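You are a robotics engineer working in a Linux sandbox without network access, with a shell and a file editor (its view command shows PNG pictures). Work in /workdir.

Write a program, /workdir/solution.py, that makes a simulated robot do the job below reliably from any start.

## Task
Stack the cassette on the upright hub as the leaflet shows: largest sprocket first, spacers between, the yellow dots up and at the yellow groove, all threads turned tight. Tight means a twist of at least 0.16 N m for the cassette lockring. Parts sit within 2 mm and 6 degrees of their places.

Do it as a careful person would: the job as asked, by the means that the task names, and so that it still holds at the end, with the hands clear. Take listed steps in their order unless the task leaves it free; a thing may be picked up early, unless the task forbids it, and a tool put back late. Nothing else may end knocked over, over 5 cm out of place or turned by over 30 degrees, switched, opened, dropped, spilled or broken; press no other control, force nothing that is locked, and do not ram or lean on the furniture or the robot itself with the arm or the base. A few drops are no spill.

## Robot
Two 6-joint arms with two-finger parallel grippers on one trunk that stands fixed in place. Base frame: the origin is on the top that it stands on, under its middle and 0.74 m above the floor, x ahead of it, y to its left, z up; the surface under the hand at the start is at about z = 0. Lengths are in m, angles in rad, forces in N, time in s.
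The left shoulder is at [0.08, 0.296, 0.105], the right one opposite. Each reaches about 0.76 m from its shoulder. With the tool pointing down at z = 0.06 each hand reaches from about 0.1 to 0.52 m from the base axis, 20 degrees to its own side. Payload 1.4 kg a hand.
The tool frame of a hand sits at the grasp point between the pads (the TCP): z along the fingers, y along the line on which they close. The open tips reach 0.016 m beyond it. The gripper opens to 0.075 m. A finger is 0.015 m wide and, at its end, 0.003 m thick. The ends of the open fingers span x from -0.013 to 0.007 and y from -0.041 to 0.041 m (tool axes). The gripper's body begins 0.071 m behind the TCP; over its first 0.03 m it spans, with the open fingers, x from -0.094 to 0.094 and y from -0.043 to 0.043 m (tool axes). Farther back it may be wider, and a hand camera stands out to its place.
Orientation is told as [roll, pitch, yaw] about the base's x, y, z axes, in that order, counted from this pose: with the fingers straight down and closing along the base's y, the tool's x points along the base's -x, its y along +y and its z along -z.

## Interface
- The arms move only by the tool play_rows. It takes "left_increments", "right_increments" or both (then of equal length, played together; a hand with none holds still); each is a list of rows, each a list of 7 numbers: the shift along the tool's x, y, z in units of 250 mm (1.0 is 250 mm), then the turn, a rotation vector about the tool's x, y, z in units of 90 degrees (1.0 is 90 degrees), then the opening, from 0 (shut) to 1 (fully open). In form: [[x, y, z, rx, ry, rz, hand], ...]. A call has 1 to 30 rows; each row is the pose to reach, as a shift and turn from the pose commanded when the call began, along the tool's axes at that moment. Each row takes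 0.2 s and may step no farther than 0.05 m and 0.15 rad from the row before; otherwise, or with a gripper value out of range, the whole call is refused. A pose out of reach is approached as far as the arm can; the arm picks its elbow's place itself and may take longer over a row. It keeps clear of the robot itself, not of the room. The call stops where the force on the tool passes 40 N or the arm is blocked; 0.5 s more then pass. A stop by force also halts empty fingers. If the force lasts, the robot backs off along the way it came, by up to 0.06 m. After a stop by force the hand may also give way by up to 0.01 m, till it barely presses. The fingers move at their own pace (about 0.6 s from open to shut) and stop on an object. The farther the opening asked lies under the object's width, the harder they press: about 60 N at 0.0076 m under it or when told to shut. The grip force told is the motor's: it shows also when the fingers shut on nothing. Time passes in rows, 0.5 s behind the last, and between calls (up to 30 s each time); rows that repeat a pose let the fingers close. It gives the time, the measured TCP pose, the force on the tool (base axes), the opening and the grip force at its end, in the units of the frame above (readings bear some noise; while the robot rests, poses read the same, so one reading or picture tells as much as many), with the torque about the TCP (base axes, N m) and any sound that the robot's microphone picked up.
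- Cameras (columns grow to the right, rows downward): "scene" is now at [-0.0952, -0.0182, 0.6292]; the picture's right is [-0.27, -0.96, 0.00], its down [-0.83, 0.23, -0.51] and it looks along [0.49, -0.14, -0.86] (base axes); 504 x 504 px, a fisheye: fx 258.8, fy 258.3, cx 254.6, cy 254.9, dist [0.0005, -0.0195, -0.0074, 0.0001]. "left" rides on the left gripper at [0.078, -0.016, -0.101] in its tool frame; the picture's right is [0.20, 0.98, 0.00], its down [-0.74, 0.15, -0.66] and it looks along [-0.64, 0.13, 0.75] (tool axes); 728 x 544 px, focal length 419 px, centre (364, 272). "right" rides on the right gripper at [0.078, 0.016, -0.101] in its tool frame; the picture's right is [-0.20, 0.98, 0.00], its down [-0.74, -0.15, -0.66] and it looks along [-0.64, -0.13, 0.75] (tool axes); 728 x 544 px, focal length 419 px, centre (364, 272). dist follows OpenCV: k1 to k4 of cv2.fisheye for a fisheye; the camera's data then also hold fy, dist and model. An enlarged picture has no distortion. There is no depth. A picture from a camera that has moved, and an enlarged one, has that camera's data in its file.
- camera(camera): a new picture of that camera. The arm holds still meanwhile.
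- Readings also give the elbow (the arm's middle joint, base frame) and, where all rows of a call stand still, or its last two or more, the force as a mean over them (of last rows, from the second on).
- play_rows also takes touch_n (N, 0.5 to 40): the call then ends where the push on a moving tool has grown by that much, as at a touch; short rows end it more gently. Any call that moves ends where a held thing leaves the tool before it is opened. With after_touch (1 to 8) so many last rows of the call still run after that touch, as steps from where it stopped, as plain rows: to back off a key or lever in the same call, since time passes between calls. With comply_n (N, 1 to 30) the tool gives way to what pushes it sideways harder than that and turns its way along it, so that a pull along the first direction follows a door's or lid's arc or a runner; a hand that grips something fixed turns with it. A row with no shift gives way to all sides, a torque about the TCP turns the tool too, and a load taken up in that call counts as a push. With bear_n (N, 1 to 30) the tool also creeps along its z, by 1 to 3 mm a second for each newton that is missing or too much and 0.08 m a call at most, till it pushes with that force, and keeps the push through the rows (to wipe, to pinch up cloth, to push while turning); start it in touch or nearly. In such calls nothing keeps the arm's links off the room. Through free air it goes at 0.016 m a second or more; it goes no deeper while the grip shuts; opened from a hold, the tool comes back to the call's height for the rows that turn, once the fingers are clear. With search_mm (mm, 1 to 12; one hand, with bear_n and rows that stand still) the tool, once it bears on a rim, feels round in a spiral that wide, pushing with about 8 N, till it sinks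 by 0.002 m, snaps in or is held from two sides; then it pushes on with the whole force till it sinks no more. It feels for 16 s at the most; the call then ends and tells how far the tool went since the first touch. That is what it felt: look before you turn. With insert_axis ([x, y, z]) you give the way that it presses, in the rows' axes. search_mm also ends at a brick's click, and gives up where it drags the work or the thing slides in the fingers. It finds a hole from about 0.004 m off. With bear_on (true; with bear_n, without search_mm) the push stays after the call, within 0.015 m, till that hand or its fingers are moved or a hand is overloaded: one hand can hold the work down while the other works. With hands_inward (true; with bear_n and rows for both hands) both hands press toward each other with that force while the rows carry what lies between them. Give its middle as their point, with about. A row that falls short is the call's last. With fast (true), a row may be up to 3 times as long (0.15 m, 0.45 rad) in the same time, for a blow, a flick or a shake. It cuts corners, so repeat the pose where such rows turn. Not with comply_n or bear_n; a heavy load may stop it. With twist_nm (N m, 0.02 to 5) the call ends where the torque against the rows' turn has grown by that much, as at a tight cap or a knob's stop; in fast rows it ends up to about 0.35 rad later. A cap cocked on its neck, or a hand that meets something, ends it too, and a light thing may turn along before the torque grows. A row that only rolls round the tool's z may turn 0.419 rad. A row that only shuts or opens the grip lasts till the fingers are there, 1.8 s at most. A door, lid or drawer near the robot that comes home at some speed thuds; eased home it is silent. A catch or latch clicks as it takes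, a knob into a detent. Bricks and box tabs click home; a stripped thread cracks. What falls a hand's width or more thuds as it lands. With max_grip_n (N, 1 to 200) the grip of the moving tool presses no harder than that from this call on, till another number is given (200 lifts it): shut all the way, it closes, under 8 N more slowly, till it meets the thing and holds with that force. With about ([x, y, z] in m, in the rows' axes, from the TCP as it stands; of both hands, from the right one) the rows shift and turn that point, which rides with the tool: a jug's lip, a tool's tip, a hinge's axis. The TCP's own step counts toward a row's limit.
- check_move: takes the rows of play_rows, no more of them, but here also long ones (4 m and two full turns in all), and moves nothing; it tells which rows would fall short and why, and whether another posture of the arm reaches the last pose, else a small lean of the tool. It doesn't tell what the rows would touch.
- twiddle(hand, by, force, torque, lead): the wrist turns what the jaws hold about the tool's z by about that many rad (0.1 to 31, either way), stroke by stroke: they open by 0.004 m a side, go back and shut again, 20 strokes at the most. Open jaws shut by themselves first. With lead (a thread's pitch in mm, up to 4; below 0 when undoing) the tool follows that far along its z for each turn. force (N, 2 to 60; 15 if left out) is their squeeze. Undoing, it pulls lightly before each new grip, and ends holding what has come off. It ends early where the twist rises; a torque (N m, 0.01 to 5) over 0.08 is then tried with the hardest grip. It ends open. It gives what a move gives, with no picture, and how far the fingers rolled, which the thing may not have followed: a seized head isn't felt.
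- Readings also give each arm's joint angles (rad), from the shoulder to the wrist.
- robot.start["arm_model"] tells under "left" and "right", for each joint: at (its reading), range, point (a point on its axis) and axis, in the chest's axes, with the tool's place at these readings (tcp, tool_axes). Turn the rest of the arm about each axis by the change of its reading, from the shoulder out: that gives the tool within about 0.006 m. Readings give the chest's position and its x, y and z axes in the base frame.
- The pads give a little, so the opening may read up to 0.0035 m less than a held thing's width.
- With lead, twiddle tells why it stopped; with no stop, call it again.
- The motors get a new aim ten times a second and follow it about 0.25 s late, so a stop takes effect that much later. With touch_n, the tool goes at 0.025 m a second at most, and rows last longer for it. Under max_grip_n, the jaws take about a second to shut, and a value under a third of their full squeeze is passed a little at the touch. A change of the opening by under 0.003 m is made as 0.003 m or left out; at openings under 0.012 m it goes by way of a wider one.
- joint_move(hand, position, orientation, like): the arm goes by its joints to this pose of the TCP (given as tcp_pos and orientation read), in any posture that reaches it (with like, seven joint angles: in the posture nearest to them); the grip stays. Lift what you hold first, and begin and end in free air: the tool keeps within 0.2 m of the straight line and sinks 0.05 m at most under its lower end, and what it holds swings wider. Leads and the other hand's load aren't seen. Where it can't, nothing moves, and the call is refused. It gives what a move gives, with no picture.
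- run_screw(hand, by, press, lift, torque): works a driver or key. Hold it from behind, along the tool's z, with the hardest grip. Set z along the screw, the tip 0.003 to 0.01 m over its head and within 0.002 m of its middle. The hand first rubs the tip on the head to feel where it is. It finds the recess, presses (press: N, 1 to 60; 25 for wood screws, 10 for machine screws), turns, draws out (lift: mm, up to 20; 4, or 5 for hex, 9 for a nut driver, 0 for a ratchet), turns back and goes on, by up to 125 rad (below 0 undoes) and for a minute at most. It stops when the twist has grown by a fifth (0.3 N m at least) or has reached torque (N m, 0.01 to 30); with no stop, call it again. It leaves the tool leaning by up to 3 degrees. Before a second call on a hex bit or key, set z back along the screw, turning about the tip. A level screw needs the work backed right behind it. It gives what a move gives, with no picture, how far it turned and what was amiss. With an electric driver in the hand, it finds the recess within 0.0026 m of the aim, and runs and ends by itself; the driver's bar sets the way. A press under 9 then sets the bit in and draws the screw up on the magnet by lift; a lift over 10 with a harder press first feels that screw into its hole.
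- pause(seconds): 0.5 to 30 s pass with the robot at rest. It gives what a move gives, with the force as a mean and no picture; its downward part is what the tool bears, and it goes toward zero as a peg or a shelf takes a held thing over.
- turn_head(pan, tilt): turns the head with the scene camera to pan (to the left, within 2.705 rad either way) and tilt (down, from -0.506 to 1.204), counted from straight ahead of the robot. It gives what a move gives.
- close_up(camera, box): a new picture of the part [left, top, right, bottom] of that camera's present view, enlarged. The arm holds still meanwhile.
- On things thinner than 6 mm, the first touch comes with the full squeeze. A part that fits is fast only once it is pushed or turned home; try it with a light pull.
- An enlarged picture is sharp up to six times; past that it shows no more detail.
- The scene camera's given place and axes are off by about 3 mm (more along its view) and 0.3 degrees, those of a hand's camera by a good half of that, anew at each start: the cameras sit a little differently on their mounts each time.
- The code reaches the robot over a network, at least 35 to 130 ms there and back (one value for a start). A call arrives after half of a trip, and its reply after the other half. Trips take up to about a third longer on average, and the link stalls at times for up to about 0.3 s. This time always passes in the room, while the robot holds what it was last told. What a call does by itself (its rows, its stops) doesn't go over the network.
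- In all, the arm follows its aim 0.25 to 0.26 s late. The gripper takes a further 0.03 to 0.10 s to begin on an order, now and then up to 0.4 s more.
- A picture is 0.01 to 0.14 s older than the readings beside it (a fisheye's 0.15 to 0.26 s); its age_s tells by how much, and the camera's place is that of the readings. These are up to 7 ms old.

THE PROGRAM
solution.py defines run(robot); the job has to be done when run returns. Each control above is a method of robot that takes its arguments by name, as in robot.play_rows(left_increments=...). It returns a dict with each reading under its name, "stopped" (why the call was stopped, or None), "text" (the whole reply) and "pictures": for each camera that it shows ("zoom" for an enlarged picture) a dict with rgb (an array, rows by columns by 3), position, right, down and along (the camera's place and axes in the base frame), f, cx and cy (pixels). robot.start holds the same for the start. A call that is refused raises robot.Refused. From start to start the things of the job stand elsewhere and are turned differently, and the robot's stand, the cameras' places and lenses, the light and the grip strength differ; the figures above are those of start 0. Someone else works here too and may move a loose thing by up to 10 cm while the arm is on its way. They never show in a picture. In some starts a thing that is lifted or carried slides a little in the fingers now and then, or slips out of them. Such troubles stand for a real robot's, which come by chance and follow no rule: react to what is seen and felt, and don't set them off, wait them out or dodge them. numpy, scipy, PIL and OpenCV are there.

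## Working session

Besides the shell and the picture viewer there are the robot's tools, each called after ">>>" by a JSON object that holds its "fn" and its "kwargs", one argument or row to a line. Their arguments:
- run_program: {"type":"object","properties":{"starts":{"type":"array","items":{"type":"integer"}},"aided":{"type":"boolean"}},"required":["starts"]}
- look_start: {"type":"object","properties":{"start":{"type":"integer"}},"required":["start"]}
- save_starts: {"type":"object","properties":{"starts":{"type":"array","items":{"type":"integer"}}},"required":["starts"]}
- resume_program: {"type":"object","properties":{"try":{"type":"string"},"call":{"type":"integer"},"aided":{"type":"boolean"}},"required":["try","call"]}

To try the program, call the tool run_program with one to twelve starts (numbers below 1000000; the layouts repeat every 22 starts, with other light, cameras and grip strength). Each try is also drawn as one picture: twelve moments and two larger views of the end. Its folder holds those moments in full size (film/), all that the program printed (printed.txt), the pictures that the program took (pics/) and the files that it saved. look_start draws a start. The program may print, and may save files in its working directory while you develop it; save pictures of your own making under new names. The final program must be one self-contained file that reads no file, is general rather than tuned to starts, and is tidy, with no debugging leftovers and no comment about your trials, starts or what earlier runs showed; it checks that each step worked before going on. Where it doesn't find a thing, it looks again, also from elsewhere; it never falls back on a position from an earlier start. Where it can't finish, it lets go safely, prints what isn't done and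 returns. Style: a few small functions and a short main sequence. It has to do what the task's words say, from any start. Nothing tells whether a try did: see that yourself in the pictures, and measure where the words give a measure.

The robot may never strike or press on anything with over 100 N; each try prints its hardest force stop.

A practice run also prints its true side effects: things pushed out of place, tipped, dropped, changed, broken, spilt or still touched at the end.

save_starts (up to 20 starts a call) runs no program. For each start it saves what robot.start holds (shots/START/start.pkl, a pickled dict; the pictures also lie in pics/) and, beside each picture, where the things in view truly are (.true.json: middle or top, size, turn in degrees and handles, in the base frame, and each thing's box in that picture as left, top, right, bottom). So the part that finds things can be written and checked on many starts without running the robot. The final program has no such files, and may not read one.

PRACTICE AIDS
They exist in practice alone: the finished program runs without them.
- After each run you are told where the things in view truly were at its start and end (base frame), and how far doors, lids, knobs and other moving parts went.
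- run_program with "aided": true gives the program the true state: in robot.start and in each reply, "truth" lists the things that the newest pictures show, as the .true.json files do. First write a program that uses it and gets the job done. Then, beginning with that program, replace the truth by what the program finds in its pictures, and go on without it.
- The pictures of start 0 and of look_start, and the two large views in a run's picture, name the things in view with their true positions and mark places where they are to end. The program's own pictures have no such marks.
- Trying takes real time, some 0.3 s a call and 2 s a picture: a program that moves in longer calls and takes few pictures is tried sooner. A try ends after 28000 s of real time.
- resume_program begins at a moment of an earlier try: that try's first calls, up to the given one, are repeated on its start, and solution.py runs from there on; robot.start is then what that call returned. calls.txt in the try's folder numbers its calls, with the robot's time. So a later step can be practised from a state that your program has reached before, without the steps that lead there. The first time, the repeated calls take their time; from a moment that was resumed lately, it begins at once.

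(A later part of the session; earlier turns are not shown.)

```bash
cd /workdir && cat src/e_survey.py src/f_bench.py src/g_plan.py
```

```text
# ---------------------------------------------------------------- the bench, seen from the head

CELL = 0.004
GROUND = np.stack(np.meshgrid(np.arange(-0.12, 0.76, CELL), np.arange(-1.04, 0.72, CELL), 0, indexing="ij"), -1)[:, :, 0]


def colours(view, height):
    """Maps of the bench at that height: where it shows mat, wood, paper and yellow."""
    spots = view.pixels(GROUND + height * Z)
    rgb = sample(view.smooth, spots) * view.shows(spots)[..., None]
    total = rgb.sum(-1) + 0.02
    red, green, blue = np.moveaxis(rgb, -1, 0) / total
    mat = green - red > 0.035
    return {"mat": mat, "wood": (red - green > 0.03) & (red - green < 0.2) & (green - blue > 0.045),
            "paper": (total > 1.7 * np.median(total[mat])) & (abs(red - blue) < 0.09) & ~mat,
            "yellow": (np.minimum(red, green) - blue) * total}


def find_plank(wood, half, open_end=0.0):
    """The pose of the wooden rectangle with these half sizes, and how well it fits.

    That much of its far end may be hidden."""
    span = np.arange(-60, 61) * CELL
    spots = np.stack(np.meshgrid(span, span, 0, indexing="ij"), -1)[:, :, 0]
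    found = []
    for angle in np.radians(np.arange(-50, 50, 1.5)):
        local = apply(turn(Z, -angle), spots)
        out = (abs(local[..., :2]) - half).max(-1)
        shown = local[..., 0] < half[0] - open_end if open_end else True
        border = shown * np.clip(-out / CELL * 2, -1, 1) * (abs(out) < 0.014)
        pattern = border / abs(border).sum() + 0.5 * (out < 0) / (out < 0).sum()
        score = cv2.filter2D(wood.astype(np.float32), -1, pattern.astype(np.float32), borderType=cv2.BORDER_CONSTANT)
        best = np.unravel_index(score.argmax(), score.shape)
        found.append((pose(GROUND[best]) @ turn(Z, angle), score[best]))
    return max(found, key=lambda candidate: candidate[1])


def yellow_spots(view, count=8):
    """Places where the hub may stand: thin yellow marks at the height of its groove."""
    yellow = colours(view, HUB_HEIGHT - 0.018)["yellow"]
    ridge = ndimage.gaussian_filter(yellow, 1) - ndimage.maximum_filter(ndimage.minimum_filter(yellow, 4), 8)
    ridge[(ridge < ndimage.maximum_filter(ridge, 9)) | (GROUND[..., 0] < 0.12)] = -1
    return GROUND.reshape(-1, 3)[np.argsort(-ridge.ravel())[:count]] + (0.016, 0, HUB_HEIGHT)


class Clutter:
    """Whatever else stands on the bench: leaflets that lean back, and things up to a hand's width high."""

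    def __init__(self, view, known):
        low = colours(view, 0.05)
        other = ~low["mat"] & ~low["wood"] & (GROUND[..., 0] > 0.2)
        paper = colours(view, 0)["paper"] & (GROUND[..., 0] > 0.2)
        eye = view.place[:3, 3]
        for mask, level_of_map in ((other, 0.05), (paper, 0)):
            heights = (np.arange(0, 0.19, 0.015) - level_of_map) / (eye[2] - level_of_map)
            spots = GROUND[mask] + level_of_map * Z
            sight = spots[:, None] + heights[:, None] * (eye - spots)[:, None]
            sight = np.concatenate([sight, np.full(sight.shape[:2] + (1,), 0.02)], -1)
            mask[mask] = np.min([solid.gap(sight) for solid in known], 0) > 0
        paper = ndimage.binary_opening(paper, iterations=2)
        behind = np.cumsum(np.maximum.accumulate(paper), 0) * CELL
        height = np.maximum(0.11 * ndimage.binary_opening(other, iterations=2), np.minimum(1.9 * behind, 0.28))
        filled = height[::2, ::2, None] > np.arange(0.004, 0.45, 2 * CELL)
        self.distance = ndimage.distance_transform_edt(~filled) * 2 * CELL - CELL

    def gap(self, balls):
        cells = np.moveaxis((balls[..., :3] - GROUND[0, 0] - 0.004 * Z) / (2 * CELL), -1, 0)
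        return (ndimage.map_coordinates(self.distance, cells, order=1, mode="nearest") - balls[..., 3]).min(-1)


class Bench:
    """Where the things are and how far the work has got."""

    def __init__(self, robot):
        self.robot = robot
        self.hub = self.rack = self.board = self.clutter = self.picture = None
        self.parts = cassette()
        self.racked, self.stacked = [part for part in self.parts if part.peg is None], []
        self.arms = left, right = Arm(robot, "left", self.obstacles), Arm(robot, "right", self.obstacles)
        left.other, right.other = right, left

    def slot(self, part):
        """The pose that a sprocket has in the rack with its dot at the top."""
        place = [(3 - TEETH.index(part.teeth)) * SLOT_PITCH, 0, RACK_FLOOR + part.radius - 0.0003]
        return self.rack @ pose(place) @ turn(Y, -np.pi / 2)

    def note_racked(self, part, T):
        """Takes the rack's place and a sprocket's roll from that sprocket's pose."""
        part.rolled = -np.arctan2(T[2, 1], T[2, 0])
        self.rack = turn(Z, np.arctan2(-T[1, 2], -T[0, 2]))
        self.rack = moved(self.rack, T[:3, 3] - self.slot(part)[:3, 3])

    def things(self):
        solids = [("hub", post(self.hub[:3, 3], 0.0175, 0, HUB_HEIGHT)),
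                  ("flange", post(self.hub[:3, 3], 0.035, 0, HUB_HEIGHT + SHOULDER - 0.006)),
                  ("foot", Solid(lifted(self.hub, -HUB_HEIGHT), [0.055, 0.055, 0.01])),
                  ("rack", Solid(self.rack, [*RACK_HALF, 0.028])), ("board", Solid(self.board, [*BOARD_HALF, 0.03]))]
        solids += [(part.name, part.disc(self.slot(part))) for part in self.racked]
        return solids + [("hub", part.disc(lifted(self.hub, part.seat))) for part in self.stacked if part.teeth]

    def obstacles(self):
        room = [("room", Solid(pose(place), [9, 9, 9])) for place in (-9 * Z, 9.7 * X, 9.82 * Y)]
        if self.clutter is None:
            return room + [("unknown", Solid(pose(0.63 * X), [0.5, 9, 0.18]))]
        return room + [("clutter", self.clutter)] + self.things()

    def hub_model(self):
        """What shows of the hub, with the topmost sprocket on it."""
        top = [part for part in self.stacked if part.teeth][-1:]
        rims = [placed(beside_hub(part.rim, -part.seat), pose(part.seat * Z))[0] for part in top]
        return hub_model(-self.stacked[-1].seat - SPACER / 2 if top else 0.036) + rims

    def look(self, point=None, size=None):
        """A picture from the head, enlarged to a square of that size round the point."""
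        if point is None:
            self.picture = self.robot.camera(camera="scene")["pictures"]["scene"]
            return View(self.picture)
        return View(enlarge(self.robot, "scene", self.picture, camera_pose(self.picture), point, size))

    def find_hub(self, view):
        for spot in yellow_spots(view):
            close, model = self.look(spot, 0.19), hub_model()
            fit = close.fit(model, close.slide(model, pose(spot) @ turn(Z, np.pi), 0.025), [0.01] * 3 + [0.001] * 3)
            fit = close.fit(model, close.at_height(fit.place, HUB_HEIGHT), [0.01, 0.01, 0.0001, 0.001, 0.001, 0.003])
            if fit.share > 0.55:
                return fit.place
        return None

    def survey(self):
        """Finds hub, rack and board, turning the head if need be."""
        self.arms[0].park()
        self.arms[1].park(OUT_OF_SIGHT)
        for pan in (-0.3, -0.8, 0.2):
            self.robot.turn_head(pan=pan, tilt=1.0)
            self.robot.pause(seconds=0.5)
            view = self.look()
            wood = colours(view, 0.012)["wood"]
            (rack, rack_match), (board, board_match) = find_plank(wood, RACK_HALF, 0.06), find_plank(wood, BOARD_HALF)
            self.hub = self.find_hub(view) if self.hub is None else self.hub
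            self.rack, self.board = rack if rack_match > 0.6 else self.rack, board if board_match > 0.6 else self.board
            if not any(thing is None for thing in (self.hub, self.rack, self.board)):
                self.clutter = self.clutter or Clutter(view, [solid for _, solid in self.things()])
                return
        raise Trouble("hub, rack and board were not all found")


# ---------------------------------------------------------------- choosing grips (tool poses in a part's frame)

ENOUGH_ROOM, LEAST_ROOM, SCANT_ROOM, WORTHLESS = 0.02, 0.005, 0.002, -0.2
PINCH_DEPTH, PINCH_OPENING = 0.014, 0.02
STEP = np.radians(5)
ANGLES, SKEWS, SLOT_LEANS = STEP * np.arange(-26, 27), 3 * STEP * np.arange(-7, 8), (0, 0.12, -0.12)
LEANS, AROUND = np.radians([-25, -20, -15, -10, 7.5, 10, 15, 20, 25, 30, 35, 40, 45]), np.radians(np.arange(-180, 180, 10))
STROKE = np.radians(np.arange(0, 140, 10))
HOVER, HIGH_HOVER = 0.024, 0.04


def least_room(arm, poses, width, *near):
    return np.minimum(arm.room(arm.inverse(np.array(poses)), width, near).min(0), ENOUGH_ROOM)


def worth(room):
    return room + 30 * np.minimum(room - LEAST_ROOM, 0)


def best(values):
    return np.unravel_index(values.argmax(), values.shape)


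def pinches(part):
    """Grips on a sprocket's faces, by skew, side and angle: the hand comes from angle, the tips lie skew farther round."""
    skew, side, angle = np.meshgrid(SKEWS, (1, -1), ANGLES, indexing="ij")
    back, across = polar(1, angle), np.multiply.outer(side, Z)
    axes = np.stack([np.cross(back, across), across, -back], -1)
    return pose(polar(part.radius - PINCH_DEPTH, angle + skew) + 0.016 * back, axes)


def drawn_back(part, grip):
    """The pose in which the fingers of a pinch have just left the sprocket."""
    way = unit((grip @ pose(0.016 * Z))[..., :3, 3] * (1, 1, 0))
    corner = apply(grip, np.array([(0.007, 0, 0.016), (-0.005, 0, 0.016), (-0.02, 0, 0), (-0.04, 0, -0.025)]))
    ahead = (corner * way[..., None, :]).sum(-1)
    inside = np.maximum((part.radius + 0.012) ** 2 - (corner**2).sum(-1) + ahead**2, 0)
    return moved(grip, way * (np.sqrt(inside) - ahead * (inside > 0)).max(-1)[..., None])


def is_pinch(grip):
    return abs(grip[..., 2, 1]) > 0.9


def clear_of(part, grip, height=0.03):
    """The pose from which a grip is begun."""
    return np.where(is_pinch(grip)[..., None, None], drawn_back(part, grip), lifted(grip, -np.sign(grip[..., 2, 2]) * height))


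def room_at_hub(bench, arm, part, grips):
    """The large sprockets go on in a pinch, the other parts by their edges."""
    if part.peg is not None:
        return least_room(arm, [lifted(bench.hub, height) @ grips for height in (HOVER + 0.006, part.seat)], part.span + 0.008, "hub")
    low = lifted(bench.hub, part.seat + 0.005)
    poses = [lifted(bench.hub, HIGH_HOVER) @ grips, low @ grips, low @ drawn_back(part, grips)]
    return np.where(is_pinch(grips), least_room(arm, poses, 0.006, "hub"), 0)


def out_of_slot(part, lean, share=1.0):
    """Lifts a sprocket, in its slot's axes, by that share of the way out; leaning it lets the wrist reach higher."""
    bottom = -part.radius * X
    return pose(bottom + np.multiply.outer(share, 0.021 * X)) @ turn(Y, lean * np.square(share)) @ pose(-bottom)


def room_to_lift(arm, part, slot, grips):
    """For each of the leans."""
    return np.array([least_room(arm, [slot @ out_of_slot(part, lean) @ grips], PLATE, part.name) - 0.03 * abs(lean)
                     for lean in SLOT_LEANS])


def pinch_rooms(bench, arm, part):
    """All pinches and the room that they leave in the slot, on the way out and at the hub."""
    grips, slot = pinches(part), bench.slot(part)
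    in_slot = least_room(arm, [slot @ grips, slot @ drawn_back(part, grips)], PINCH_OPENING, part.name)
    return grips, in_slot, np.minimum(in_slot, room_to_lift(arm, part, slot, grips).max(0)), room_at_hub(bench, arm, part, grips)


def plan_pinch(bench, part):
    """The next thing to do with a sprocket in the rack: an arm, a pinch in the slot's axes and a turn.

    With no turn the sprocket goes to the hub. Else it has to be turned in its slot first, since no
    hand can both take it out and put it on with the dot at the groove."""
    rooms = [(arm, *pinch_rooms(bench, arm, part)) for arm in bench.arms]
    rolls = np.subtract.outer(ANGLES, ANGLES) - part.rolled
    effort = np.where(abs(rolls) > STEP / 2, 0.005 + 0.003 * abs(rolls), 0) + 0.003 * SKEWS[:, None, None, None] ** 2
    ways = []
    for arm, grips, _, out, at_hub in rooms:
        value = worth(np.minimum(out[..., :, None], at_hub[..., None, :])) - effort
        ways.append((value.max(), arm, grips[best(value)[:3]], rolls[best(value)[2:]]))
    value, arm, grip, needed = max(ways, key=lambda way: way[0])
    if value < WORTHLESS:
        raise Trouble(f"no hand can take {part.name} from the rack to the hub")
    return (arm, grip, 0) if abs(needed) <= STEP / 2 else plan_roll(part, rooms, needed)


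def plan_roll(part, rooms, needed):
    strokes = []
    for (arm, grips, in_slot, _, _), steps in itertools.product(rooms, range(1, int(abs(needed) / STEP) + 2)):
        room = np.lib.stride_tricks.sliding_window_view(in_slot, steps + 1, -1).min(-1)
        angle = min(steps * STEP, abs(needed))
        value = worth(room) - 0.001 * SKEWS[:, None, None] ** 2 + 0.03 * angle / abs(needed)
        skew, side, first = best(value)
        strokes.append((value.max(), arm, grips[skew, side, first + steps * (needed < 0)], np.sign(needed) * angle))
    value, arm, grip, angle = max(strokes, key=lambda stroke: stroke[0])
    if value < WORTHLESS:
        raise Trouble(f"no hand can turn {part.name} in its slot")
    return arm, grip, angle


def edge_grip(angle, lean, below):
    """A grip across a flat part's rim with the fingers' lower corners, which reach that far below its middle."""
    lean = np.asarray(lean, float)
    inward = np.clip(below / np.tan(2 * lean), 0, 0.004)
    touch = np.stack([np.where(lean > 0, 0.006, -0.004) - below * np.sin(lean) - inward * np.cos(lean), 0 * lean,
                      0.015 - below * np.cos(lean) + inward * np.sin(lean)], -1)
    return turn(Z, angle) @ turn(Y, -lean) @ DOWN @ pose(-touch)


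def edge_grips(part):
    """By lean and angle: beside the rib that carries a ring, across two teeth, or from a large sprocket's bore to a tooth."""
    below = 0.0025 if part.seat < -0.006 else 0.002
    if not part.teeth:
        return edge_grip(AROUND[part.threaded | (abs(np.sin(AROUND)) < 0.9)], LEANS[:, None], below)
    tips = polar(part.radius, np.pi / 2 + np.arange(part.teeth) * 2 * np.pi / part.teeth)
    if part.peg is None:
        bore = tips * (1 - part.span / part.radius)
        first, second = np.r_[tips, bore], np.r_[bore, tips]
    else:
        steps = [step for step in range(part.teeth) if abs(step - part.teeth / 2) <= 1]
        first, second = np.tile(tips, (len(steps), 1)), np.concatenate([np.roll(tips, step, 0) for step in steps])
    x, y, _ = (first - second).T
    return pose((first + second) / 2) @ edge_grip(np.arctan2(-x, y), LEANS[:, None], below)


def free_turn(rooms):
    """From the room at each of the clockwise steps of STROKE: how far the hand can go."""
    return STROKE[np.cumprod(np.array(rooms[1:]) > 0.01, 0).sum(0)]


def plan_edge_grip(bench, part, place):
    """An arm, its grip on a part that lies at the place, and how far a ring is best turned on the way to the hub.

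    A grip that doesn't suit the hub will do if there is no other; the part is handed over then."""
    grips, turns = turn(Y, np.pi * (place[2, 2] < 0)) @ edge_grips(part), turn(Z, [0] if part.teeth else AROUND)
    lean, near = (0.44, ["board"]) if part.loose is None else (0.13, ["board", "rack", "foot", "room"])
    ways = []
    for arm in bench.arms:
        at_place = least_room(arm, [lifted(place, height) @ grips for height in (0, 0.015, 0.03)], part.span + 0.008, *near)
        at_hub = np.maximum(room_at_hub(bench, arm, part, turns[:, None, None] @ grips), SCANT_ROOM)
        value = worth(at_place) + worth(at_hub) - 0.8 * np.maximum(at_place, at_hub) + 0.2 * np.minimum(at_place, at_hub)
        value -= 0.001 * sum(norm(arm.inverse(T @ grips)[..., 4:], axis=-1) for T in (place, bench.hub @ turns[:, None, None]))
        value -= 0.03 * abs(LEANS[:, None] - lean)
        if part.threaded:
            value += 0.02 * np.sqrt(free_turn([np.roll(at_hub, k, 0) for k in range(len(STROKE))]))
        elif part.teeth:
            value -= 0.5 * norm((grips @ pose(0.012 * Z))[..., :2, 3], axis=-1) * (part.peg is not None)
        else:
            value -= 0.01 * grips[..., 0, 1] ** 8
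        ways.append((value.max(), arm, grips[best(value)[1:]], turns[best(value)[0]]))
    value, arm, grip, turned = max(ways, key=lambda way: way[0])
    if value < WORTHLESS:
        raise Trouble(f"no hand can pick up {part.name}")
    return arm, grip, turned


def free_face(hold):
    """Whether the face of a held part that is open to view is that of the dot (1) or the back (-1)."""
    return -1 if hold[2, 2] < -0.5 else 1


def plan_hand_over(bench, giver):
    """A pose for the held part, and a grip in which the other hand takes it there: one that suits the hub if it can."""
    part, taker, n = giver.part, giver.other, 20000
    grips = (pinches(part)[3:-3] if part.peg is None else turn(Y, [0, np.pi])[:, None, None] @ edge_grips(part)).reshape(-1, 4, 4)
    at_hub, width = np.maximum(room_at_hub(bench, taker, part, grips), 0), PINCH_OPENING if part.peg is None else part.span + 0.008
    places = pose(RANDOM.uniform((0.2, -0.15, 0.25), (0.45, 0.15, 0.45), (4000, 3)), Rotation.random(4000, RANDOM).as_matrix())
    places = places[least_room(giver, [places @ giver.hold, places @ clear_of(part, giver.hold)], giver.width + 0.01) > 0.015]
    places, chosen = RANDOM.choice(places, n), RANDOM.choice(len(grips), n, p=(at_hub + 0.002) / (at_hub + 0.002).sum())
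    room = least_room(taker, [places @ grips[chosen], places @ clear_of(part, grips[chosen])], width, "hand")
    places, chosen, room = (values[np.argsort(-room)[:800]] for values in (places, chosen, room))
    apart = gap_between(*[np.concatenate(arm.balls(arm.inverse(places @ hold), opening, arm.error), -2)
                          for arm, hold, opening in ((giver, giver.hold, giver.width + 0.01), (taker, grips[chosen], width))])
    in_view = free_face(giver.hold) * (places[:, :3, 2] * unit(taker.base + 0.3 * Z - places[:, :3, 3])).sum(1)
    value = worth(np.minimum(room, apart)) + 0.1 * np.minimum(apart, 0.05) + at_hub[chosen] + 0.03 * np.minimum(in_view, 0.5)
    if value.max() < WORTHLESS:
        raise Trouble(f"the hands can't pass {part.name}")
    return places[value.argmax()], grips[chosen[value.argmax()]]
```

```bash
cd /workdir && cat src/h_rack.py src/i_hub.py
```

```text
# ---------------------------------------------------------------- calibrating an arm

def direction(arm, point, aside, elevation):
    """From the point up toward the arm's shoulder, turned aside by that angle."""
    x, y, _ = arm.base - point
    return polar(np.cos(elevation), np.arctan2(y, x) + aside) + np.sin(elevation) * Z


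def fitted_error(arm, hub, sightings):
    def misses(error):
        tools = [links(arm.base + error[6:], q + error[:6])[-1] for q, _, _ in sightings]
        return np.concatenate([weight @ untwist(inv(tool @ seen) @ hub) for tool, (_, seen, weight) in zip(tools, sightings)]
                              + [error / ERROR_SPREAD])
    return optimize.least_squares(misses, arm.error, x_scale=ERROR_SPREAD, loss="soft_l1").x


def calibrate(bench, arm):
    """Finds the arm's errors from three looks at the hub, so that it has the hub where the head sees it."""
    middle, sightings = bench.hub[:3, 3] - 0.01 * Z, []
    for aside, elevation in ((0, 0.9), (0.9, 0.6), (-0.9, 0.6), (0, 0.5), (0.5, 1.0), (-0.5, 1.0)):
        arm.travel(arm.vantage(middle, direction(arm, middle, aside, elevation), 0.17))
        view = arm.look(middle, 0.09 if sightings else 0.14)
        fit = view.find(cap_model(), hub_model(), bench.hub, 0.03, [0.008] * 3 + [0.03 if sightings else 0.08] * 3)
        if fit.share > 0.5:
            doubt = inv(fit.firmness) + np.diag(np.square([0.0005] * 3 + [0.012] * 3))
            sightings.append((joints(arm.base, arm.reading), inv(arm.tool) @ fit.place, inv(np.linalg.cholesky(doubt))))
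            arm.error = fitted_error(arm, bench.hub, sightings)
        if len(sightings) == 3:
            return
    raise Trouble(f"the {arm.hand} camera does not find the hub")


# ---------------------------------------------------------------- taking a sprocket from the rack

def dot_turns(view, part, T, reach):
    """T, turned by up to reach teeth either way, and how yellow the dot's place is for each turn."""
    turns = T @ turn(Z, np.arange(-reach, reach + 1) * 2 * np.pi / part.teeth)
    return turns, sample(view.tint("dot"), view.pixels((turns @ dot_place(part.teeth))[:, None, :3, 3])).ravel()


def by_dot(view, part, T, reach=1):
    """A sprocket's rim fits as well some teeth farther round; its dot tells which turn is right."""
    turns, yellow = dot_turns(view, part, T, reach)
    return turns[yellow.argmax() if yellow.max() > yellow[reach] + 0.08 else reach]


def spot_racked(bench, arm, part, near):
    """The pose of a sprocket in its slot, seen from close to the tool pose near."""
    guess = bench.slot(part) @ turn(Z, part.rolled)
    arm.travel(arm.vantage(guess[:3, 3], bench.rack[:3, :3] @ (-0.5, 0, 1), 0.1 + 1.6 * part.radius, near=near), FULL_OPENING)
    view = arm.look(guess[:3, 3], 2 * part.radius + 0.04)
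    fit = view.find(part.mark, sprocket_model(part.teeth, guess[2, :3]), guess, 0.02, [0.006] * 3 + [0.03, 0.03, 0.15])
    if fit.share < 0.48:
        raise Trouble(f"{part.name} is not seen in the rack")
    return by_dot(view, part, fit.place)


def plumb(part, T):
    """T, tipped about the sprocket's foot till it stands upright."""
    foot = pose(-part.radius * X)
    return T @ foot @ turn(Y, -np.arctan2(T[2, 2], T[2, 0])) @ inv(foot)


def pinch(arm, part, place, grip):
    arm.travel(place @ drawn_back(part, grip), PINCH_OPENING)
    arm.move(place @ grip, 0.012, rest=1)
    arm.settle(place @ grip, height=0.0012)
    arm.grip(0)
    arm.relax()
    if not 0.0003 < arm.width < 0.003:
        raise Trouble(f"the fingers have missed {part.name}")


def pinch_racked(arm, part, slot, grip):
    """Pinches a sprocket and stands it up, since it would wedge where it leans; gives the slot's pose as felt."""
    pinch(arm, part, slot, grip)
    slot = plumb(part, arm.tool @ inv(grip))
    arm.move(slot @ grip, 0.004)
    return slot


def roll_in_slot(arm, part, slot, grip, angle):
    """Turns a pinched sprocket just clear of the slot's floor, and lets it stand again."""
    down = slot @ turn(Z, angle)
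    arm.follow([*lifted(slot, 0.005) @ turn(Z, np.linspace(0, angle, int(abs(angle) / 0.1) + 2)) @ grip] + [down @ grip] * 2)
    part.rolled += angle
    arm.grip(PINCH_OPENING)
    arm.move(down @ drawn_back(part, grip), 0.012)


def lift_from_slot(bench, arm, part, slot, grip):
    way = slot @ out_of_slot(part, SLOT_LEANS[room_to_lift(arm, part, slot, grip).argmax()], np.arange(6) / 5) @ grip
    try:
        arm.follow(way[1:])
        arm.settle(way[-1], 0.002, 0.002)
    except Trouble:
        arm.move(slot @ grip, 0.005)
        raise
    bench.racked = [other for other in bench.racked if other is not part]
    arm.take(part, turn(Z, -part.rolled) @ grip, way)


def fetch_racked(bench, part):
    """Gives the arm that holds the sprocket. A hand looks before it grips, and the plan is made anew after each look."""
    seen = {}
    for _ in range(18):
        arm, grip, angle = plan_pinch(bench, part)
        arm.other.park()
        if arm not in seen:
            seen[arm] = spot_racked(bench, arm, part, bench.slot(part) @ drawn_back(part, grip))
            bench.note_racked(part, seen[arm])
            continue
        bench.note_racked(part, seen[arm])
        slot = pinch_racked(arm, part, seen[arm] @ turn(Z, -part.rolled), grip)
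        if not angle:
            lift_from_slot(bench, arm, part, slot, grip)
            return arm
        roll_in_slot(arm, part, slot, grip, angle)
        seen = {}
    raise Trouble(f"{part.name} could not be turned in the rack")


# ---------------------------------------------------------------- taking a part that lies flat

def spot_flat(arm, part, guess, reach):
    """The pose of a part that faces the camera; a ring keeps the turn of the guess."""
    view = arm.look(guess[:3, 3], 2 * part.radius + 2 * reach)
    fit = view.find(part.rim, part.rim, guess, reach, [reach / 4] * 3 + [0.03, 0.03, 0.06])
    if fit.share < 0.4:
        raise Trouble(f"{part.name} is not seen in its place")
    seen = by_dot(view, part, fit.place, part.teeth // 2) if part.teeth else fit.place @ turn(Z, heading(inv(fit.place) @ guess))
    return level(seen) if abs(seen[2, 2]) > np.cos(0.06) else seen


def grip_edges(arm, part, guess, grip):
    """Looks at the part from close by and grips it; gives the pose that it was seen in."""
    arm.travel(guess @ clear_of(part, grip), part.span + 0.008)
    seen = spot_flat(arm, part, guess, 0.022)
    close = seen @ clear_of(part, grip, 0.008)
    arm.follow([*line(arm.aim, close, 0.01), *line(close, seen @ grip, 0.004)])
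    with contextlib.suppress(Trouble):
        arm.settle(seen @ grip)
    arm.grip(0)
    arm.relax()
    if not part.fits(arm.width):
        raise Trouble(f"the fingers have missed {part.name}")
    return seen


def fetch_flat(bench, part):
    """Gives the arm that holds the part."""
    place = bench.board @ part.peg if part.loose is None else part.loose
    arm, grip, turned = plan_edge_grip(bench, part, place)
    arm.other.park()
    seen = grip_edges(arm, part, place, grip)
    if part.loose is None:
        bench.board = moved(bench.board, seen[:3, 3] - place[:3, 3])
    way = lifted(arm.aim, np.arange(6) * 0.006)
    arm.take(part, turned @ grip, way)
    arm.follow(way[1:])
    return arm


# ---------------------------------------------------------------- putting a part on the hub

PUSH, ON_RIM, ASTRIDE = 0.006, 0.0006, 0.038


def wiggle(arm, goal, radius, dither, circles):
    """Takes the held part to goal while it circles and turns to and fro, since it sticks under a plain push."""
    share = np.arange(1, 10 * circles + 1) / (10 * circles)
    start, angle = arm.aim @ inv(arm.hold), 2 * np.pi * circles * share
    way = start @ twist(np.outer(np.minimum(share * circles, 1), untwist(inv(start) @ goal)))
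    radii = radius * np.sqrt(abs(np.sin(np.pi * share)))
    arm.follow(way @ pose(polar(radii, angle)) @ turn(Z, dither * np.sin(2 * angle)) @ arm.hold)


def height_over(arm, hub):
    return (inv(hub) @ arm.held)[2, 3]


def lower(arm, hub, height):
    """Takes the held part down the hub's axis, and takes up the soft joints' lag on the way."""
    for above in (0.009, 0.005, 0.002, 0):
        arm.move(arm.lag @ lifted(hub, height + above) @ arm.hold, 0.006, rest=1)


def slip_on(arm, hub, depth):
    """Works the held part down the hub to that depth; gives the height that it got to.

    While the part rests on the hub's rim, the circles grow and are kept round the middle."""
    height, stuck = 0.003, 0
    lower(arm, hub, height)
    lag, push = arm.lag, PUSH
    while height > depth and stuck < (1 if height < min(depth + 0.006, -0.004) else 4):
        wiggle(arm, lag @ lifted(hub, height - push), 0.001 * (1 + stuck), 0.025 + 0.008 * stuck, 1 + stuck)
        before, height = height, height_over(arm, hub)
        stuck, on_rim = 0 if height < before - 0.002 else stuck + 1, height > -0.001
        lag, push = moved(lag, (hub - arm.held)[:3, 3] * (on_rim, on_rim, 0)), PUSH - 0.002 * on_rim
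    return height


def find_hub_again(bench, view):
    model = bench.hub_model()
    fit = view.find(model, model, bench.hub, 0.012, [0.004] * 3 + [0.02] * 3)
    if fit.share < 0.28:
        raise Trouble("the hub is not seen")
    return fit.place


def watchers(bench, idle):
    """Ways to look at the hub: from the head and, if it finds a place for that, from the idle hand."""
    top = bench.hub[:3, 3]
    try:
        idle.travel(idle.vantage(top, direction(idle, top, 0, 0.85), 0.3, 0.35))
        error = bench.hub @ inv(find_hub_again(bench, idle.look(top - 0.02 * Z, 0.17)))
    except Trouble:
        idle.park()
        return [bench.look]

    def look(point, size):
        view = idle.look(point, size)
        return View(view.picture, error @ view.place)
    return [bench.look, look]


def seen_pinch(arm, looks, guess, height_doubt):
    """The hold as the watchers see it; each of them is in doubt about the distance."""
    part, firmness, pull = arm.part, np.diag(np.array([0.01, 0.01, height_doubt, 0.1, 0.1, 0.1]) ** -2), np.zeros(6)
    for look in looks:
        view = look(guess[:3, 3], 2 * part.radius + 0.05)
        fit = view.find(part.model, part.model, guess, 0.012, [0.003] * 3 + [0.05, 0.05, 0.03])
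        if fit.share > 0.4:
            depth = np.r_[0.01 * (inv(guess) @ view.place)[:3, 3], 0, 0, 0]
            weight = inv(inv(fit.firmness) + np.outer(depth, depth) + np.diag(np.repeat([0.0003, 0.005], 3) ** 2))
            firmness, pull = firmness + weight, pull + weight @ untwist(inv(guess) @ by_dot(view, part, fit.place))
    if not pull.any():
        raise Trouble(f"{part.name} is not seen in the hand")
    return inv(guess @ twist(np.linalg.solve(firmness, pull))) @ arm.tool


def put_on_pinched(bench, arm):
    """The hand's own camera sees a pinched sprocket edge on, so the other cameras line it up."""
    part, hub = arm.part, bench.hub
    arm.travel(lifted(hub, HIGH_HOVER) @ arm.hold)
    looks = watchers(bench, arm.other)
    arm.move(arm.lag @ lifted(hub, 0.02) @ arm.hold, rest=2)
    arm.hold = seen_pinch(arm, looks, arm.held, 0.003)
    for _ in range(4):
        height = slip_on(arm, hub, part.seat + 0.005)
        if height < -0.007:
            hold, down = arm.hold, level(arm.held)
            arm.part = None
            arm.follow(lifted(down, np.array([0.002, 0.004, 0.004])) @ hold, 0.012)
            return arm.move(lifted(down, 0.004) @ drawn_back(part, hold), 0.006)
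        arm.move(lifted(arm.aim, PUSH / 2), rest=2)
        arm.hold = seen_pinch(arm, looks, lifted(arm.held, ON_RIM - height_over(arm, hub)), 0.0005)
        arm.move(lifted(arm.aim, 0.014), 0.005)
    raise Trouble(f"{part.name} does not go on the hub")


def line_up(bench, arm):
    """Goes over the hub and looks at it and the held part with the hand's camera; gives the hub's pose."""
    part = arm.part
    arm.travel(lifted(bench.hub, HOVER + 0.006 * part.threaded) @ arm.hold)
    view = arm.look(bench.hub[:3, 3] + 0.008 * Z, 0.11)
    held = view.find(part.mark, part.model, arm.held, 0.005, [0.002] * 3 + [0.04, 0.04, 0.06])
    if held.share < 0.35:
        raise Trouble(f"{part.name} is not seen in the hand")
    unturned = turn(Z, 0 if part.teeth else heading(inv(held.place) @ arm.held))
    arm.hold = inv(held.place @ unturned) @ arm.tool
    return find_hub_again(bench, view)


def feel_rim(arm, hub):
    """The height that the held part reads when it is set down beside the middle, on the hub's rim."""
    lower(arm, moved(hub, 0.004 * X), 0.004)
    arm.move(lifted(arm.aim, -0.003 - PUSH), 0.003, rest=1)
    height = height_over(arm, hub)
    arm.move(lifted(arm.aim, 0.014), 0.005)
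    return height


def let_go(arm, rise):
    arm.part = None
    arm.relax()
    arm.grip(min(arm.width + 0.01, FULL_OPENING))
    arm.move(lifted(arm.aim, rise), 0.008)


def put_on_by_edge(bench, arm):
    part, hub = arm.part, line_up(bench, arm)
    rim = feel_rim(arm, hub) if part.seat > -0.008 else ON_RIM
    on = rim - np.clip(-0.4 * part.seat, 0.0013, 0.0045)
    if slip_on(arm, hub, min(on, rim + part.seat)) > on:
        raise Trouble(f"{part.name} does not go on the hub")
    let_go(arm, 0.012 - part.seat)


def is_seated(bench, part):
    """Whether the head sees the part lie level in its place; its height follows from its being on the hub's axis."""
    guess, model = lifted(bench.hub, part.seat), beside_hub(part.model, -part.seat)
    view = bench.look(guess[:3, 3], 2 * part.radius + 0.05)
    fit = view.find(model, model, guess, 0.008, [0.002] * 3 + [0.03, 0.03, 0.02])
    sight, off = fit.place[:3, 3] - view.place[:3, 3], (fit.place - guess)[:3, 3]
    height = off[2] - sight[2] * (off[:2] @ sight[:2]) / (sight[:2] @ sight[:2])
    return fit.share > 0.35 and height < 0.0025 and fit.place[2, 2] > np.cos(0.09)


def rub_home(bench, part):
    """Rubs a part that hangs on the hub with a fingertip on each side of the hub."""
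    grips = edge_grip(*grid(AROUND, LEANS), 0)
    poses = [lifted(bench.hub, height) @ grips for height in (HOVER + 0.006, part.seat)]
    rooms = np.array([least_room(arm, poses, ASTRIDE, "hub") for arm in bench.arms])
    hand, grip = best(rooms + RANDOM.uniform(0, 0.003, len(grips)) - 0.03 * abs(grips[:, 2, 0] + 0.4))
    arm = bench.arms[hand]
    arm.hold = grips[grip]
    arm.travel(lifted(bench.hub, HOVER) @ arm.hold, ASTRIDE)
    slip_on(arm, find_hub_again(bench, arm.look(bench.hub[:3, 3], 0.11)), part.seat)
    lift_off(bench, arm)


# ---------------------------------------------------------------- the lockring

ON_THREAD, LEAD, TIGHT = 0.008, 0.00106, 0.35


def stroke(bench, arm, press=0.0):
    """Turns the held lockring clockwise as far as the hand can go; tells whether the twist has stopped it."""
    span = free_turn(room_at_hub(bench, arm, arm.part, turn(Z, -STROKE) @ arm.hold))
    angles = np.linspace(0, span, int(span / 0.05) + 2)[1:]
    way = lifted(arm.aim @ inv(arm.hold), -press - angles * LEAD / (2 * np.pi)) @ turn(Z, -angles)
    reason = arm.play(way @ arm.hold, twist_nm=TIGHT)
    if reason and "torque" not in reason:
        raise Trouble("the hand was held up at the lockring")
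    return bool(reason)


def turn_back(arm, hub, hold, height):
    angles = np.linspace(heading(inv(hub) @ arm.aim @ inv(hold)), 0, 20)
    arm.follow(lifted(hub, height) @ turn(Z, angles) @ hold)


def start_thread(bench, arm):
    """Presses the lockring on the hub, gives it a first turn, and pulls to feel whether the thread has taken it."""
    hub = line_up(bench, arm)
    lower(arm, hub, ON_THREAD + 0.0025)
    wiggle(arm, arm.lag @ lifted(hub, ON_THREAD - 0.004), 0.001, 0, 1)
    if stroke(bench, arm):
        turn_back(arm, hub, arm.hold, ON_THREAD)
        raise Trouble("the lockring jams on its thread")
    low = arm.tool
    arm.move(lifted(arm.aim, (low - arm.aim)[2, 3] + 0.007), 0.003, rest=1)
    if (arm.tool - low)[2, 3] > 0.003:
        raise Trouble("the lockring does not catch its thread")
    arm.move(low, 0.003)


def tighten(bench, arm):
    """Stroke by stroke, till the twist has stopped two in a row."""
    part, hold, stops = arm.part, arm.hold, 0
    ring = pose(arm.held[:3, 3], bench.hub[:3, :3])
    for _ in range(60):
        let_go(arm, 0.003)
        if stops == 2:
            return arm.move(lifted(arm.aim, 0.02), 0.008)
        turn_back(arm, ring, hold, 0.003)
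        with contextlib.suppress(Trouble):
            ring = spot_flat(arm, part, ring, 0.008)
            arm.move(ring @ hold, 0.004)
            arm.settle(ring @ hold)
            arm.grip(0)
            arm.relax()
            if part.fits(arm.width):
                arm.part, arm.hold = part, inv(ring) @ arm.tool
                stops = stops + 1 if stroke(bench, arm, 0.001) else 0
    raise Trouble("the lockring does not get tight")
```

```bash
cd /workdir && cat src/j_loose.py src/k_job.py dev.py tmp/sol_dev.py tmp/dry.py
```

```text
# ---------------------------------------------------------------- a part that has gone astray

SEARCH_SIZE = 0.34


def likeliest_place(view, part, middle, taken):
    """Where, round that middle and off the places that are taken, the picture's edges run most like the part's rim."""
    span = np.arange(-SEARCH_SIZE / 2, SEARCH_SIZE / 2, 0.001)
    ground = middle + np.stack(np.meshgrid(span, span, 0, indexing="ij"), -1)[:, :, 0]
    spots = view.pixels(ground)
    ahead, aside = np.gradient(sample(view.tint(part.model[0][0]), spots), axis=(0, 1))
    edges = ((ahead + 1j * aside) ** 2).sum(-1) * view.shows(spots)
    free = norm(spots[:, :, None] - view.pixels(taken), axis=-1).min(-1) > 0.03 * view.scale(pose(middle))
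    found = []
    for angle in np.arange(0, 0.0127, 0.0016) / part.radius:
        points, out = apply(turn(Z, angle), np.array(toothed_rim(part.teeth) if part.teeth else circle(part.radius, 120)))
        rim = np.zeros((161, 161), complex)
        np.add.at(rim, tuple(np.rint(points[:, :2].T * 1000).astype(int) + 80), (out @ (1, 1j, 0)) ** 2)
        score = signal.correlate(edges / (abs(edges) + 0.0004), rim, "same").real * free
        found.append((pose(ground[best(score)]) @ turn(Z, angle), score.max()))
    return max(found, key=lambda candidate: candidate[1])[0]


def find_loose(bench, part):
    """The pose of a part that lies flat anywhere but in its place, or None."""
    pegs = [bench.board @ other.peg for other in bench.parts[bench.parts.index(part):] if other.peg is not None]
    taken, found = np.array(pegs + [lifted(bench.hub, -0.015)])[:, :3, 3], []
    for middle in np.stack(grid((0.15, 0.32, 0.49), np.arange(-0.55, 0.4, 0.18), 0.004), -1):
        view = bench.look(middle, SEARCH_SIZE)
        found.append((view, view.fit(part.rim, likeliest_place(view, part, middle, taken), [0.004] * 3 + [0.06] * 3)))
    view, fit = max(found, key=lambda candidate: candidate[1].share)
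    if fit.share < 0.6:
        return None
    T = view.at_height(fit.place, 0.001 + 0.007 * part.threaded)
    if (abs(inv(bench.board) @ T)[:2, 3] < BOARD_HALF).all():
        T = view.at_height(T, T[2, 3] + RACK_FLOOR)
    if not part.teeth:
        return pose(T[:3, 3], bench.board[:3, :3])
    turns, yellow = dot_turns(view, part, T, part.teeth // 2)
    return turns[yellow.argmax()] if yellow.max() > np.median(yellow) + 0.05 else T @ turn(Y, np.pi)


def offer(bench, giver):
    """Holds the part out and has the other hand look at it; gives its pose and the grip for that hand."""
    part, taker = giver.part, giver.other
    for _ in range(3):
        taker.park()
        place, grip = plan_hand_over(bench, giver)
        giver.travel(place @ giver.hold)
        toward = free_face(giver.hold) * place[:3, 2] - 0.5 * (place @ grip)[:3, 2]
        taker.travel(taker.vantage(place[:3, 3], toward, 0.1 + 1.6 * part.radius, 0.3, place @ grip), FULL_OPENING)
        seen = spot_flat(taker, part, giver.held, 0.025)
        turned = heading(inv(giver.held) @ seen)
        if abs(turned) < 0.2:
            return seen, grip
        giver.hold = turn(Z, -turned) @ giver.hold
    raise Trouble(f"the dot of {part.name} is not found")


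def hand_over(bench, giver):
    """Gives the arm that has taken the part over."""
    part, taker = giver.part, giver.other
    seen, grip = offer(bench, giver)
    (pinch if is_pinch(grip) else grip_edges)(taker, part, seen, grip)
    taker.take(part, grip, giver.way_back[::-1] @ grip)
    away, giver.part = giver.held @ clear_of(part, giver.hold), None
    giver.relax()
    giver.grip(giver.width + 0.012)
    giver.move(away, 0.008)
    return taker


# ---------------------------------------------------------------- the job

def draw_back(arm):
    arm.part = None
    arm.play([arm.aim] * 2, np.clip(arm.width + 0.012, PINCH_OPENING, FULL_OPENING))
    arm.play(line(arm.aim, arm.aim @ pose(-0.04 * Z), 0.01))


def start_over(bench, part):
    """Draws the empty hands back, and looks where things are now."""
    for arm in bench.arms:
        draw_back(arm)
    bench.survey()
    part.loose = find_loose(bench, part)


def off_axis(bench, arm):
    return norm((arm.held - bench.hub)[:2, 3])


def lift_off(bench, arm):
    """Takes the held part straight up, if it is at the hub."""
    if off_axis(bench, arm) < 0.03 and height_over(arm, bench.hub) < HOVER:
        arm.move(lifted(arm.aim, HOVER + PUSH - height_over(arm, bench.hub)), 0.005)
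    arm.other.park()


def clear_hands(bench):
    """Parks both arms; one of them may have to wait for the other."""
    with contextlib.suppress(Trouble):
        bench.arms[1].park()
    for arm in bench.arms:
        arm.park()


def fetch(bench, part):
    """Gives the arm that holds the part in a grip that suits the hub."""
    arm = retry(5, lambda: (fetch_racked if part.peg is None and part.loose is None else fetch_flat)(bench, part),
                lambda: start_over(bench, part))
    for _ in range(4):
        if room_at_hub(bench, arm, part, arm.hold) > 0:
            return arm
        arm = retry(3, lambda: hand_over(bench, arm), lambda: draw_back(arm.other))
    raise Trouble(f"no hand gets a grip on {part.name} that suits the hub")


def put_on(bench, arm):
    part = arm.part
    step = put_on_pinched if part.peg is None else start_thread if part.threaded else put_on_by_edge
    retry(2 if part.peg is None else 6, lambda: step(bench, arm), lambda: lift_off(bench, arm))
    if part.threaded:
        tighten(bench, arm)


def is_home(bench, part):
    """Whether the part is in its place; one that was left at the hub and lies nowhere else is rubbed home."""
    at_hub = min(off_axis(bench, arm) for arm in bench.arms) < 0.1
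    bench.stacked.append(part)
    for _ in range(4):
        clear_hands(bench)
        if at_hub and is_seated(bench, part):
            return True
        part.loose = find_loose(bench, part)
        if part.loose is not None or part.threaded or not at_hub:
            break
        with contextlib.suppress(Trouble):
            rub_home(bench, part)
    bench.stacked.remove(part)
    return False


def stack(bench, part):
    for _ in range(3):
        with contextlib.suppress(Dropped):
            put_on(bench, fetch(bench, part))
        if is_home(bench, part):
            return
    raise Trouble(f"{part.name} does not stay in its place on the hub")


def prepare(bench):
    for arm in bench.arms:
        arm.rise()
    bench.survey()
    for arm in bench.arms[::-1]:
        arm.other.park()
        calibrate(bench, arm)


def put_back(bench, arm):
    lift_off(bench, arm)
    arm.travel(arm.way_back[0] @ arm.hold)
    arm.follow(np.repeat(arm.lag @ arm.way_back @ arm.hold, 2, 0))


def give_up(bench, trouble):
    """Puts back what a hand holds, takes the hands away and tells what is missing."""
    for arm in bench.arms:
        with contextlib.suppress(Trouble, Dropped):
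            if arm.part:
                put_back(bench, arm)
        draw_back(arm)
    print(f"Stopped: {trouble}. Not done: {bench.parts[len(bench.stacked)].name} and all that comes after it.")


def run(robot):
    bench = Bench(robot)
    try:
        prepare(bench)
        for part in bench.parts:
            stack(bench, part)
        print("The cassette is stacked and the lockring is tight.")
    except Trouble as trouble:
        give_up(bench, trouble)
"""dev harness: logging, overlays, checkpoints"""
import sys; sys.path.insert(0,'/workdir')
import main,pickle,time,os,glob,inspect
from main import *
np.set_printoptions(precision=2,suppress=True,linewidth=220)
class S: n=0;t=0;pic=0;truth={};keep=True;t0=time.time()
def note(*a): print(f'[{S.n} {S.t:.0f}s {time.time()-S.t0:.0f}r]',*a,file=open('log.txt','a'))
def mm(T): 
    v=untwist(T);return f'{(v[:3]*1000).round(1)} {np.degrees(v[3:]).round(1)}'
class Rec:
    def __init__(s,robot): s.r=robot;s.start=robot.start;s.Refused=robot.Refused;s.see(robot.start)
    def see(s,r):
        for t in r.get('truth',[]) or []: S.truth[t.get('name')]=t
    def __getattr__(s,name):
        if name.startswith('__'): raise AttributeError(name)
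        f=getattr(s.r,name)
        def g(**k):
            r=f(**k);S.n+=1;S.t=r.get('time',S.t);s.see(r)
            if name=='play_rows' and 'out of reach' in r['text']: note('  !!',[l for l in r['text'].split('\n') if 'out of reach' in l])
            snd=[l for l in r['text'].split('\n') if 'sound' in l or 'heard' in l]
            if r.get('stopped') or snd: note('  !!',name,r.get('stopped'),snd)
            return r
        return g
    def __reduce__(s): return (int,())
_fit=View.fit
def overlay(view,model,Ts):
    im=cv2.cvtColor(view.picture['rgb'],cv2.COLOR_RGB2BGR).copy()
    for T,c in zip(Ts,((255,128,0),(0,0,255))):
        for name,e in model:
            for u,v in view.outline(e,T)[1].clip(-999,3000): cv2.circle(im,(int(round(u*8)),int(round(v*8))),6,c,-1,cv2.LINE_AA,3)
    return im
def report(self,model,guess,f):
    g=guess.reshape(-1,4,4);g=g[len(g)//2]
    S.last=(self,f);who=inspect.stack()[2].function;S.pic+=1
    note(f'f{S.pic:03d}',who,'share',round(f.share,2),'off',mm(inv(g)@f.place),'at',(f.place[:3,3]*1000).round(1))
    cv2.imwrite(f'f{S.pic:03d}_{who}.jpg',overlay(self,model,[g,f.place]),[1,90])
    if S.keep: pickle.dump((dict(self.picture,rgb=cv2.imencode('.png',self.picture['rgb'])[1]),self.place,guess,f.place),open(f'f{S.pic:03d}.pkl','wb'))
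def fit(self,model,guess,*a,**k):
    f=_fit(self,model,guess,*a,**k)
    if not S.inside: report(self,model,guess,f)
    return f
def find(self,mark,model,guess,*a,**k):
    S.inside=True;f=_find(self,mark,model,guess,*a,**k);S.inside=False
    report(self,model,guess,f)
    return f
_find=View.find;S.inside=False
View.fit=fit;View.find=find
def state(a,msg=''):
    note(msg,a.hand,'P',(a.tool[:3,3]*1000).round(1),'lag',((a.tool[:3,3]-a.aim[:3,3])*1000).round(1),np.degrees(untwist(a.tool@inv(a.aim))[3:]).round(1),'F',a.reply[a.hand+'_wrist_force'],'w',round(a.width*1000,1),a.reply[a.hand+'_gripper_force'])
import copyreg,types
def checkpoint(name,bench,**extra):
    ms=[(p.model,p.mark,p.rim) for p in bench.parts]
    for p in bench.parts: p.model=p.mark=p.rim=None
    pickle.dump((S.n,S.pic,bench,extra),open(f'ck_{name}.pkl','wb'));note('CHECKPOINT',name,'call',S.n)
    for p,m in zip(bench.parts,ms): p.model,p.mark,p.rim=m
def restore(robot,run,name):
    path=sorted(glob.glob(f'/workdir/runs/{run}*/ck_{name}.pkl'))[0]
    S.n,S.pic,bench,extra=pickle.load(open(path,'rb'));bench.robot=robot
    for a in bench.arms: a.robot=robot;a.__dict__.setdefault('barred',[]);a.__dict__.setdefault('part',None);a.__dict__.setdefault('hold',np.eye(4));a.__dict__.setdefault('span',0)
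    for p,q in zip(bench.parts,cassette()): p.__dict__.update(dict(q.__dict__,rolled=p.rolled,loose=getattr(p,'loose',None)))
    return bench,extra
def spy(name):
    if not hasattr(main,name): return
    f=getattr(main,name)
    def g(*a,**k):
        t=time.time();r=f(*a,**k)
        if name=='plan_pinch':
            arm,grip,angle=r;back=-grip[:3,2];tip=(grip@pose(0.016*Z))[:3,3]
            note('plan',a[1].teeth,arm.hand,'from',round(np.degrees(np.arctan2(back[1],back[0]))),'tip',round(np.degrees(np.arctan2(tip[1],tip[0]))),'side',round(grip[2,1]),'turn',round(np.degrees(angle)),'rolled',round(np.degrees(a[1].rolled),1),round(time.time()-t,1))
        elif name=='plan_edge_grip':
            arm,grip,T=r;note('plan',a[1].name,arm.hand,'lean',round(np.degrees(np.arccos(-grip[2,2]))),'head',round(np.degrees(np.arctan2(grip[1,2],grip[0,2]))),'turn',round(np.degrees(heading(T))),round(time.time()-t,1))
        elif name=='find_loose': note('loose',None if r is None else mm(r))
        elif name=='plan_hand_over': note('offer',mm(r[0]),'grip',mm(r[1]),'hub room',room_at_hub(a[0],a[1].other,a[1].part,r[1]).round(4),round(time.time()-t,1))
        elif name=='slip_on': note('slip_on ->',round(r*1000,1),'depth',round(a[2]*1000,1))
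        elif name=='stroke': note('stroke',r,'part',mm(inv(a[0].hub)@a[1].held),'M',a[1].reply[a[1].hand+'_ft_torque'],'w',round(a[1].width*1000,1))
        elif name=='feel_rim': note('rim',round(r*1000,1))
        elif name=='wiggle':
            arm,grip=a[0],a[0].hold;hub=inspect.stack()[1].frame.f_locals.get('hub')
            if hub is not None: note('  wiggle',a[4],'part',mm(inv(hub)@arm.tool@inv(grip)),'aim',mm(inv(hub)@arm.aim@inv(grip)),'F',arm.reply[arm.hand+'_wrist_force'],'w',round(arm.width*1000,1))
        elif name=='is_seated':
            vw,ft=S.last;sight=ft.place[:3,3]-vw.place[:3,3];lie=inv(a[0].hub)@moved(ft.place,sight*((a[0].hub-ft.place)[:2,3]@sight[:2])/(sight[:2]@sight[:2]))
            note('STACKED' if r else '  ?? UNSEATED',a[1].name,mm(lifted(lie,-a[1].seat)))
        elif name=='calibrate': note('error',a[1].hand,np.degrees(a[1].error[:6]),a[1].error[6:]*1000)
        elif name=='seen_pinch': note('grip change',mm(a[0].hold@inv(r)))
        else:
            for x in list(a)+(list(r) if isinstance(r,tuple) else []):
                if isinstance(x,Arm): state(x,name)
        return r
    setattr(main,name,g);globals()[name]=g
for n in ('plan_pinch','pinch_racked','roll_in_slot','lift_from_slot','plan_edge_grip','slip_on','wiggle','is_seated','calibrate','seen_pinch','fetch_flat','grip_edges','pinch','hand_over','plan_hand_over','find_loose','feel_rim','stroke','start_thread','let_go'): spy(n)

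_init=Trouble.__init__
def tinit(self,*a):
    _init(self,*a);note('  ?? trouble',a,[f.function for f in inspect.stack()[1:7] if f.function not in('g','<lambda>','retry')])
Trouble.__init__=tinit
_play=Arm.play
def play(self,poses,*a,**k):
    r=_play(self,poses,*a,**k)
    if S.verbose: state(self,'   '+inspect.stack()[2].function+'/'+inspect.stack()[3].function)
    return r
Arm.play=play;S.verbose=False
def here(robot,run,name):
    import re
    start=re.search(r'start(\d+)',os.getcwd()); start=start.group(1) if start else open('/workdir/tmp/which.txt').read().strip()
    return restore(Rec(robot),f'{run}_start{start}',name)[0]
import sys; sys.path.insert(0,'/workdir')
from dev import *
import resource,traceback
_stack=main.stack
def stack(bench,part):
    checkpoint(str(bench.parts.index(part)),bench);return _stack(bench,part)
main.stack=stack
_give=main.give_up
def give(bench,e):
    note('TROUBLE',e,[x.name for x in traceback.extract_tb(e.__traceback__) if x.name not in('g','<lambda>','retry')][2:]);checkpoint('end',bench);_give(bench,e)
main.give_up=give
def run(robot):
    main.run(Rec(robot))
    note('mem',resource.getrusage(0).ru_maxrss//1024,'cpu',time.process_time())
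"""dry run of the motion planning: python3 tmp/dry.py j4deg layouts..."""
import sys; sys.path.insert(0,'/workdir/tmp')
from p6 import *
import main,traceback,glob,os
class Dummy:
    def __init__(s,*a): s.place=pose([0,0,.6]);s.picture=None
    def find(s,mark,model,guess,*a,**k): return Fit(guess,0.9,np.eye(6)*1e8) 
    def at_height(s,T,h): return T
def home(b):
    for a in b.arms:
        a.part=None;a.told=links(a.base,np.array(PARKED[a.hand]))[-1];T=a.told@DOWN
        b.robot.r[a.hand+'_tcp_pos']=T[:3,3];b.robot.r[a.hand+'_orientation']=Rotation.from_matrix(T[:3,:3]).as_euler('xyz')
    for a in b.arms: a.reply=b.robot.r
def prep(s,j4):
    f=sorted(glob.glob(f'/workdir/runs/*_start{s}/ck_0.pkl'))
    b=setup(s);b.robot.r['text']=''
    if f:
        try: o=pickle.load(open(f[-1],'rb'))[2];b.clutter=o.clutter
        except Exception: pass
    for a in b.arms: a.error[3]=np.radians(j4)
    home(b)
    return b
if __name__=='__main__':
  j4=float(sys.argv[1]);out=[]
  main.Arm.look=lambda *a,**k:Dummy();main.Bench.look=lambda *a,**k:Dummy()
  main.seen_pinch=lambda arm,looks,*a:(out.append('H') if len(looks)==1 else 0,arm.hold)[1]
  main.is_seated=lambda b,p:True
  main.by_dot=lambda v,p,T:T
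  main.feel_rim=lambda *a:0.0016
  main.retry=lambda n,step,rec:step()
  _roll=main.roll_in_slot
  def roll(arm,*a): out.append('~');return _roll(arm,*a)
  main.roll_in_slot=roll
  _grip=main.Arm.grip
  def grip(self,opening,**k):
    _grip(self,opening,**k)
    if opening==0: self.reply[self.hand+'_gripper_width']=cur[0];self.opening=cur[0]
  main.Arm.grip=grip
  for nm in ('put_on_pinched','put_on_by_edge'):
    def w(f):
        def g(b,arm,*a): out.append(arm.hand[0]);return f(b,arm,*a)
        return g
    setattr(main,nm,w(getattr(main,nm)))
  def st(b,arm):
    main.line_up(b,arm);main.lower(arm,b.hub,0.008)
    span=free_turn(room_at_hub(b,arm,arm.part,turn(Z,-STROKE)@arm.hold))
    out.append(f'lock {arm.hand[0]} {np.degrees(span):.0f} lean{np.degrees(np.arccos(-arm.hold[2,2])):.0f}');main.stroke(b,arm)
  main.start_thread=st
  main.tighten=lambda b,arm:main.let_go(arm,0.023)
  for s in map(int,sys.argv[2:] or range(22)):
    t=time.time();del out[:]
    b=prep(s,j4)
    for part in b.parts:
        cur=[0.0012 if part.peg is None else 2*part.radius-0.001];out.append(' ')
        try: stack(b,part)
        except Trouble as e:
            out.append(f'[{part.name}: {e} @{[x.name for x in traceback.extract_tb(e.__traceback__)][2:]}]')
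            if part in b.racked: b.racked.remove(part)
            if part not in b.stacked: b.stacked.append(part)
            home(b)
    print(s,''.join(out),f'rows {b.robot.rows} {time.time()-t:.0f}s',flush=True)
```

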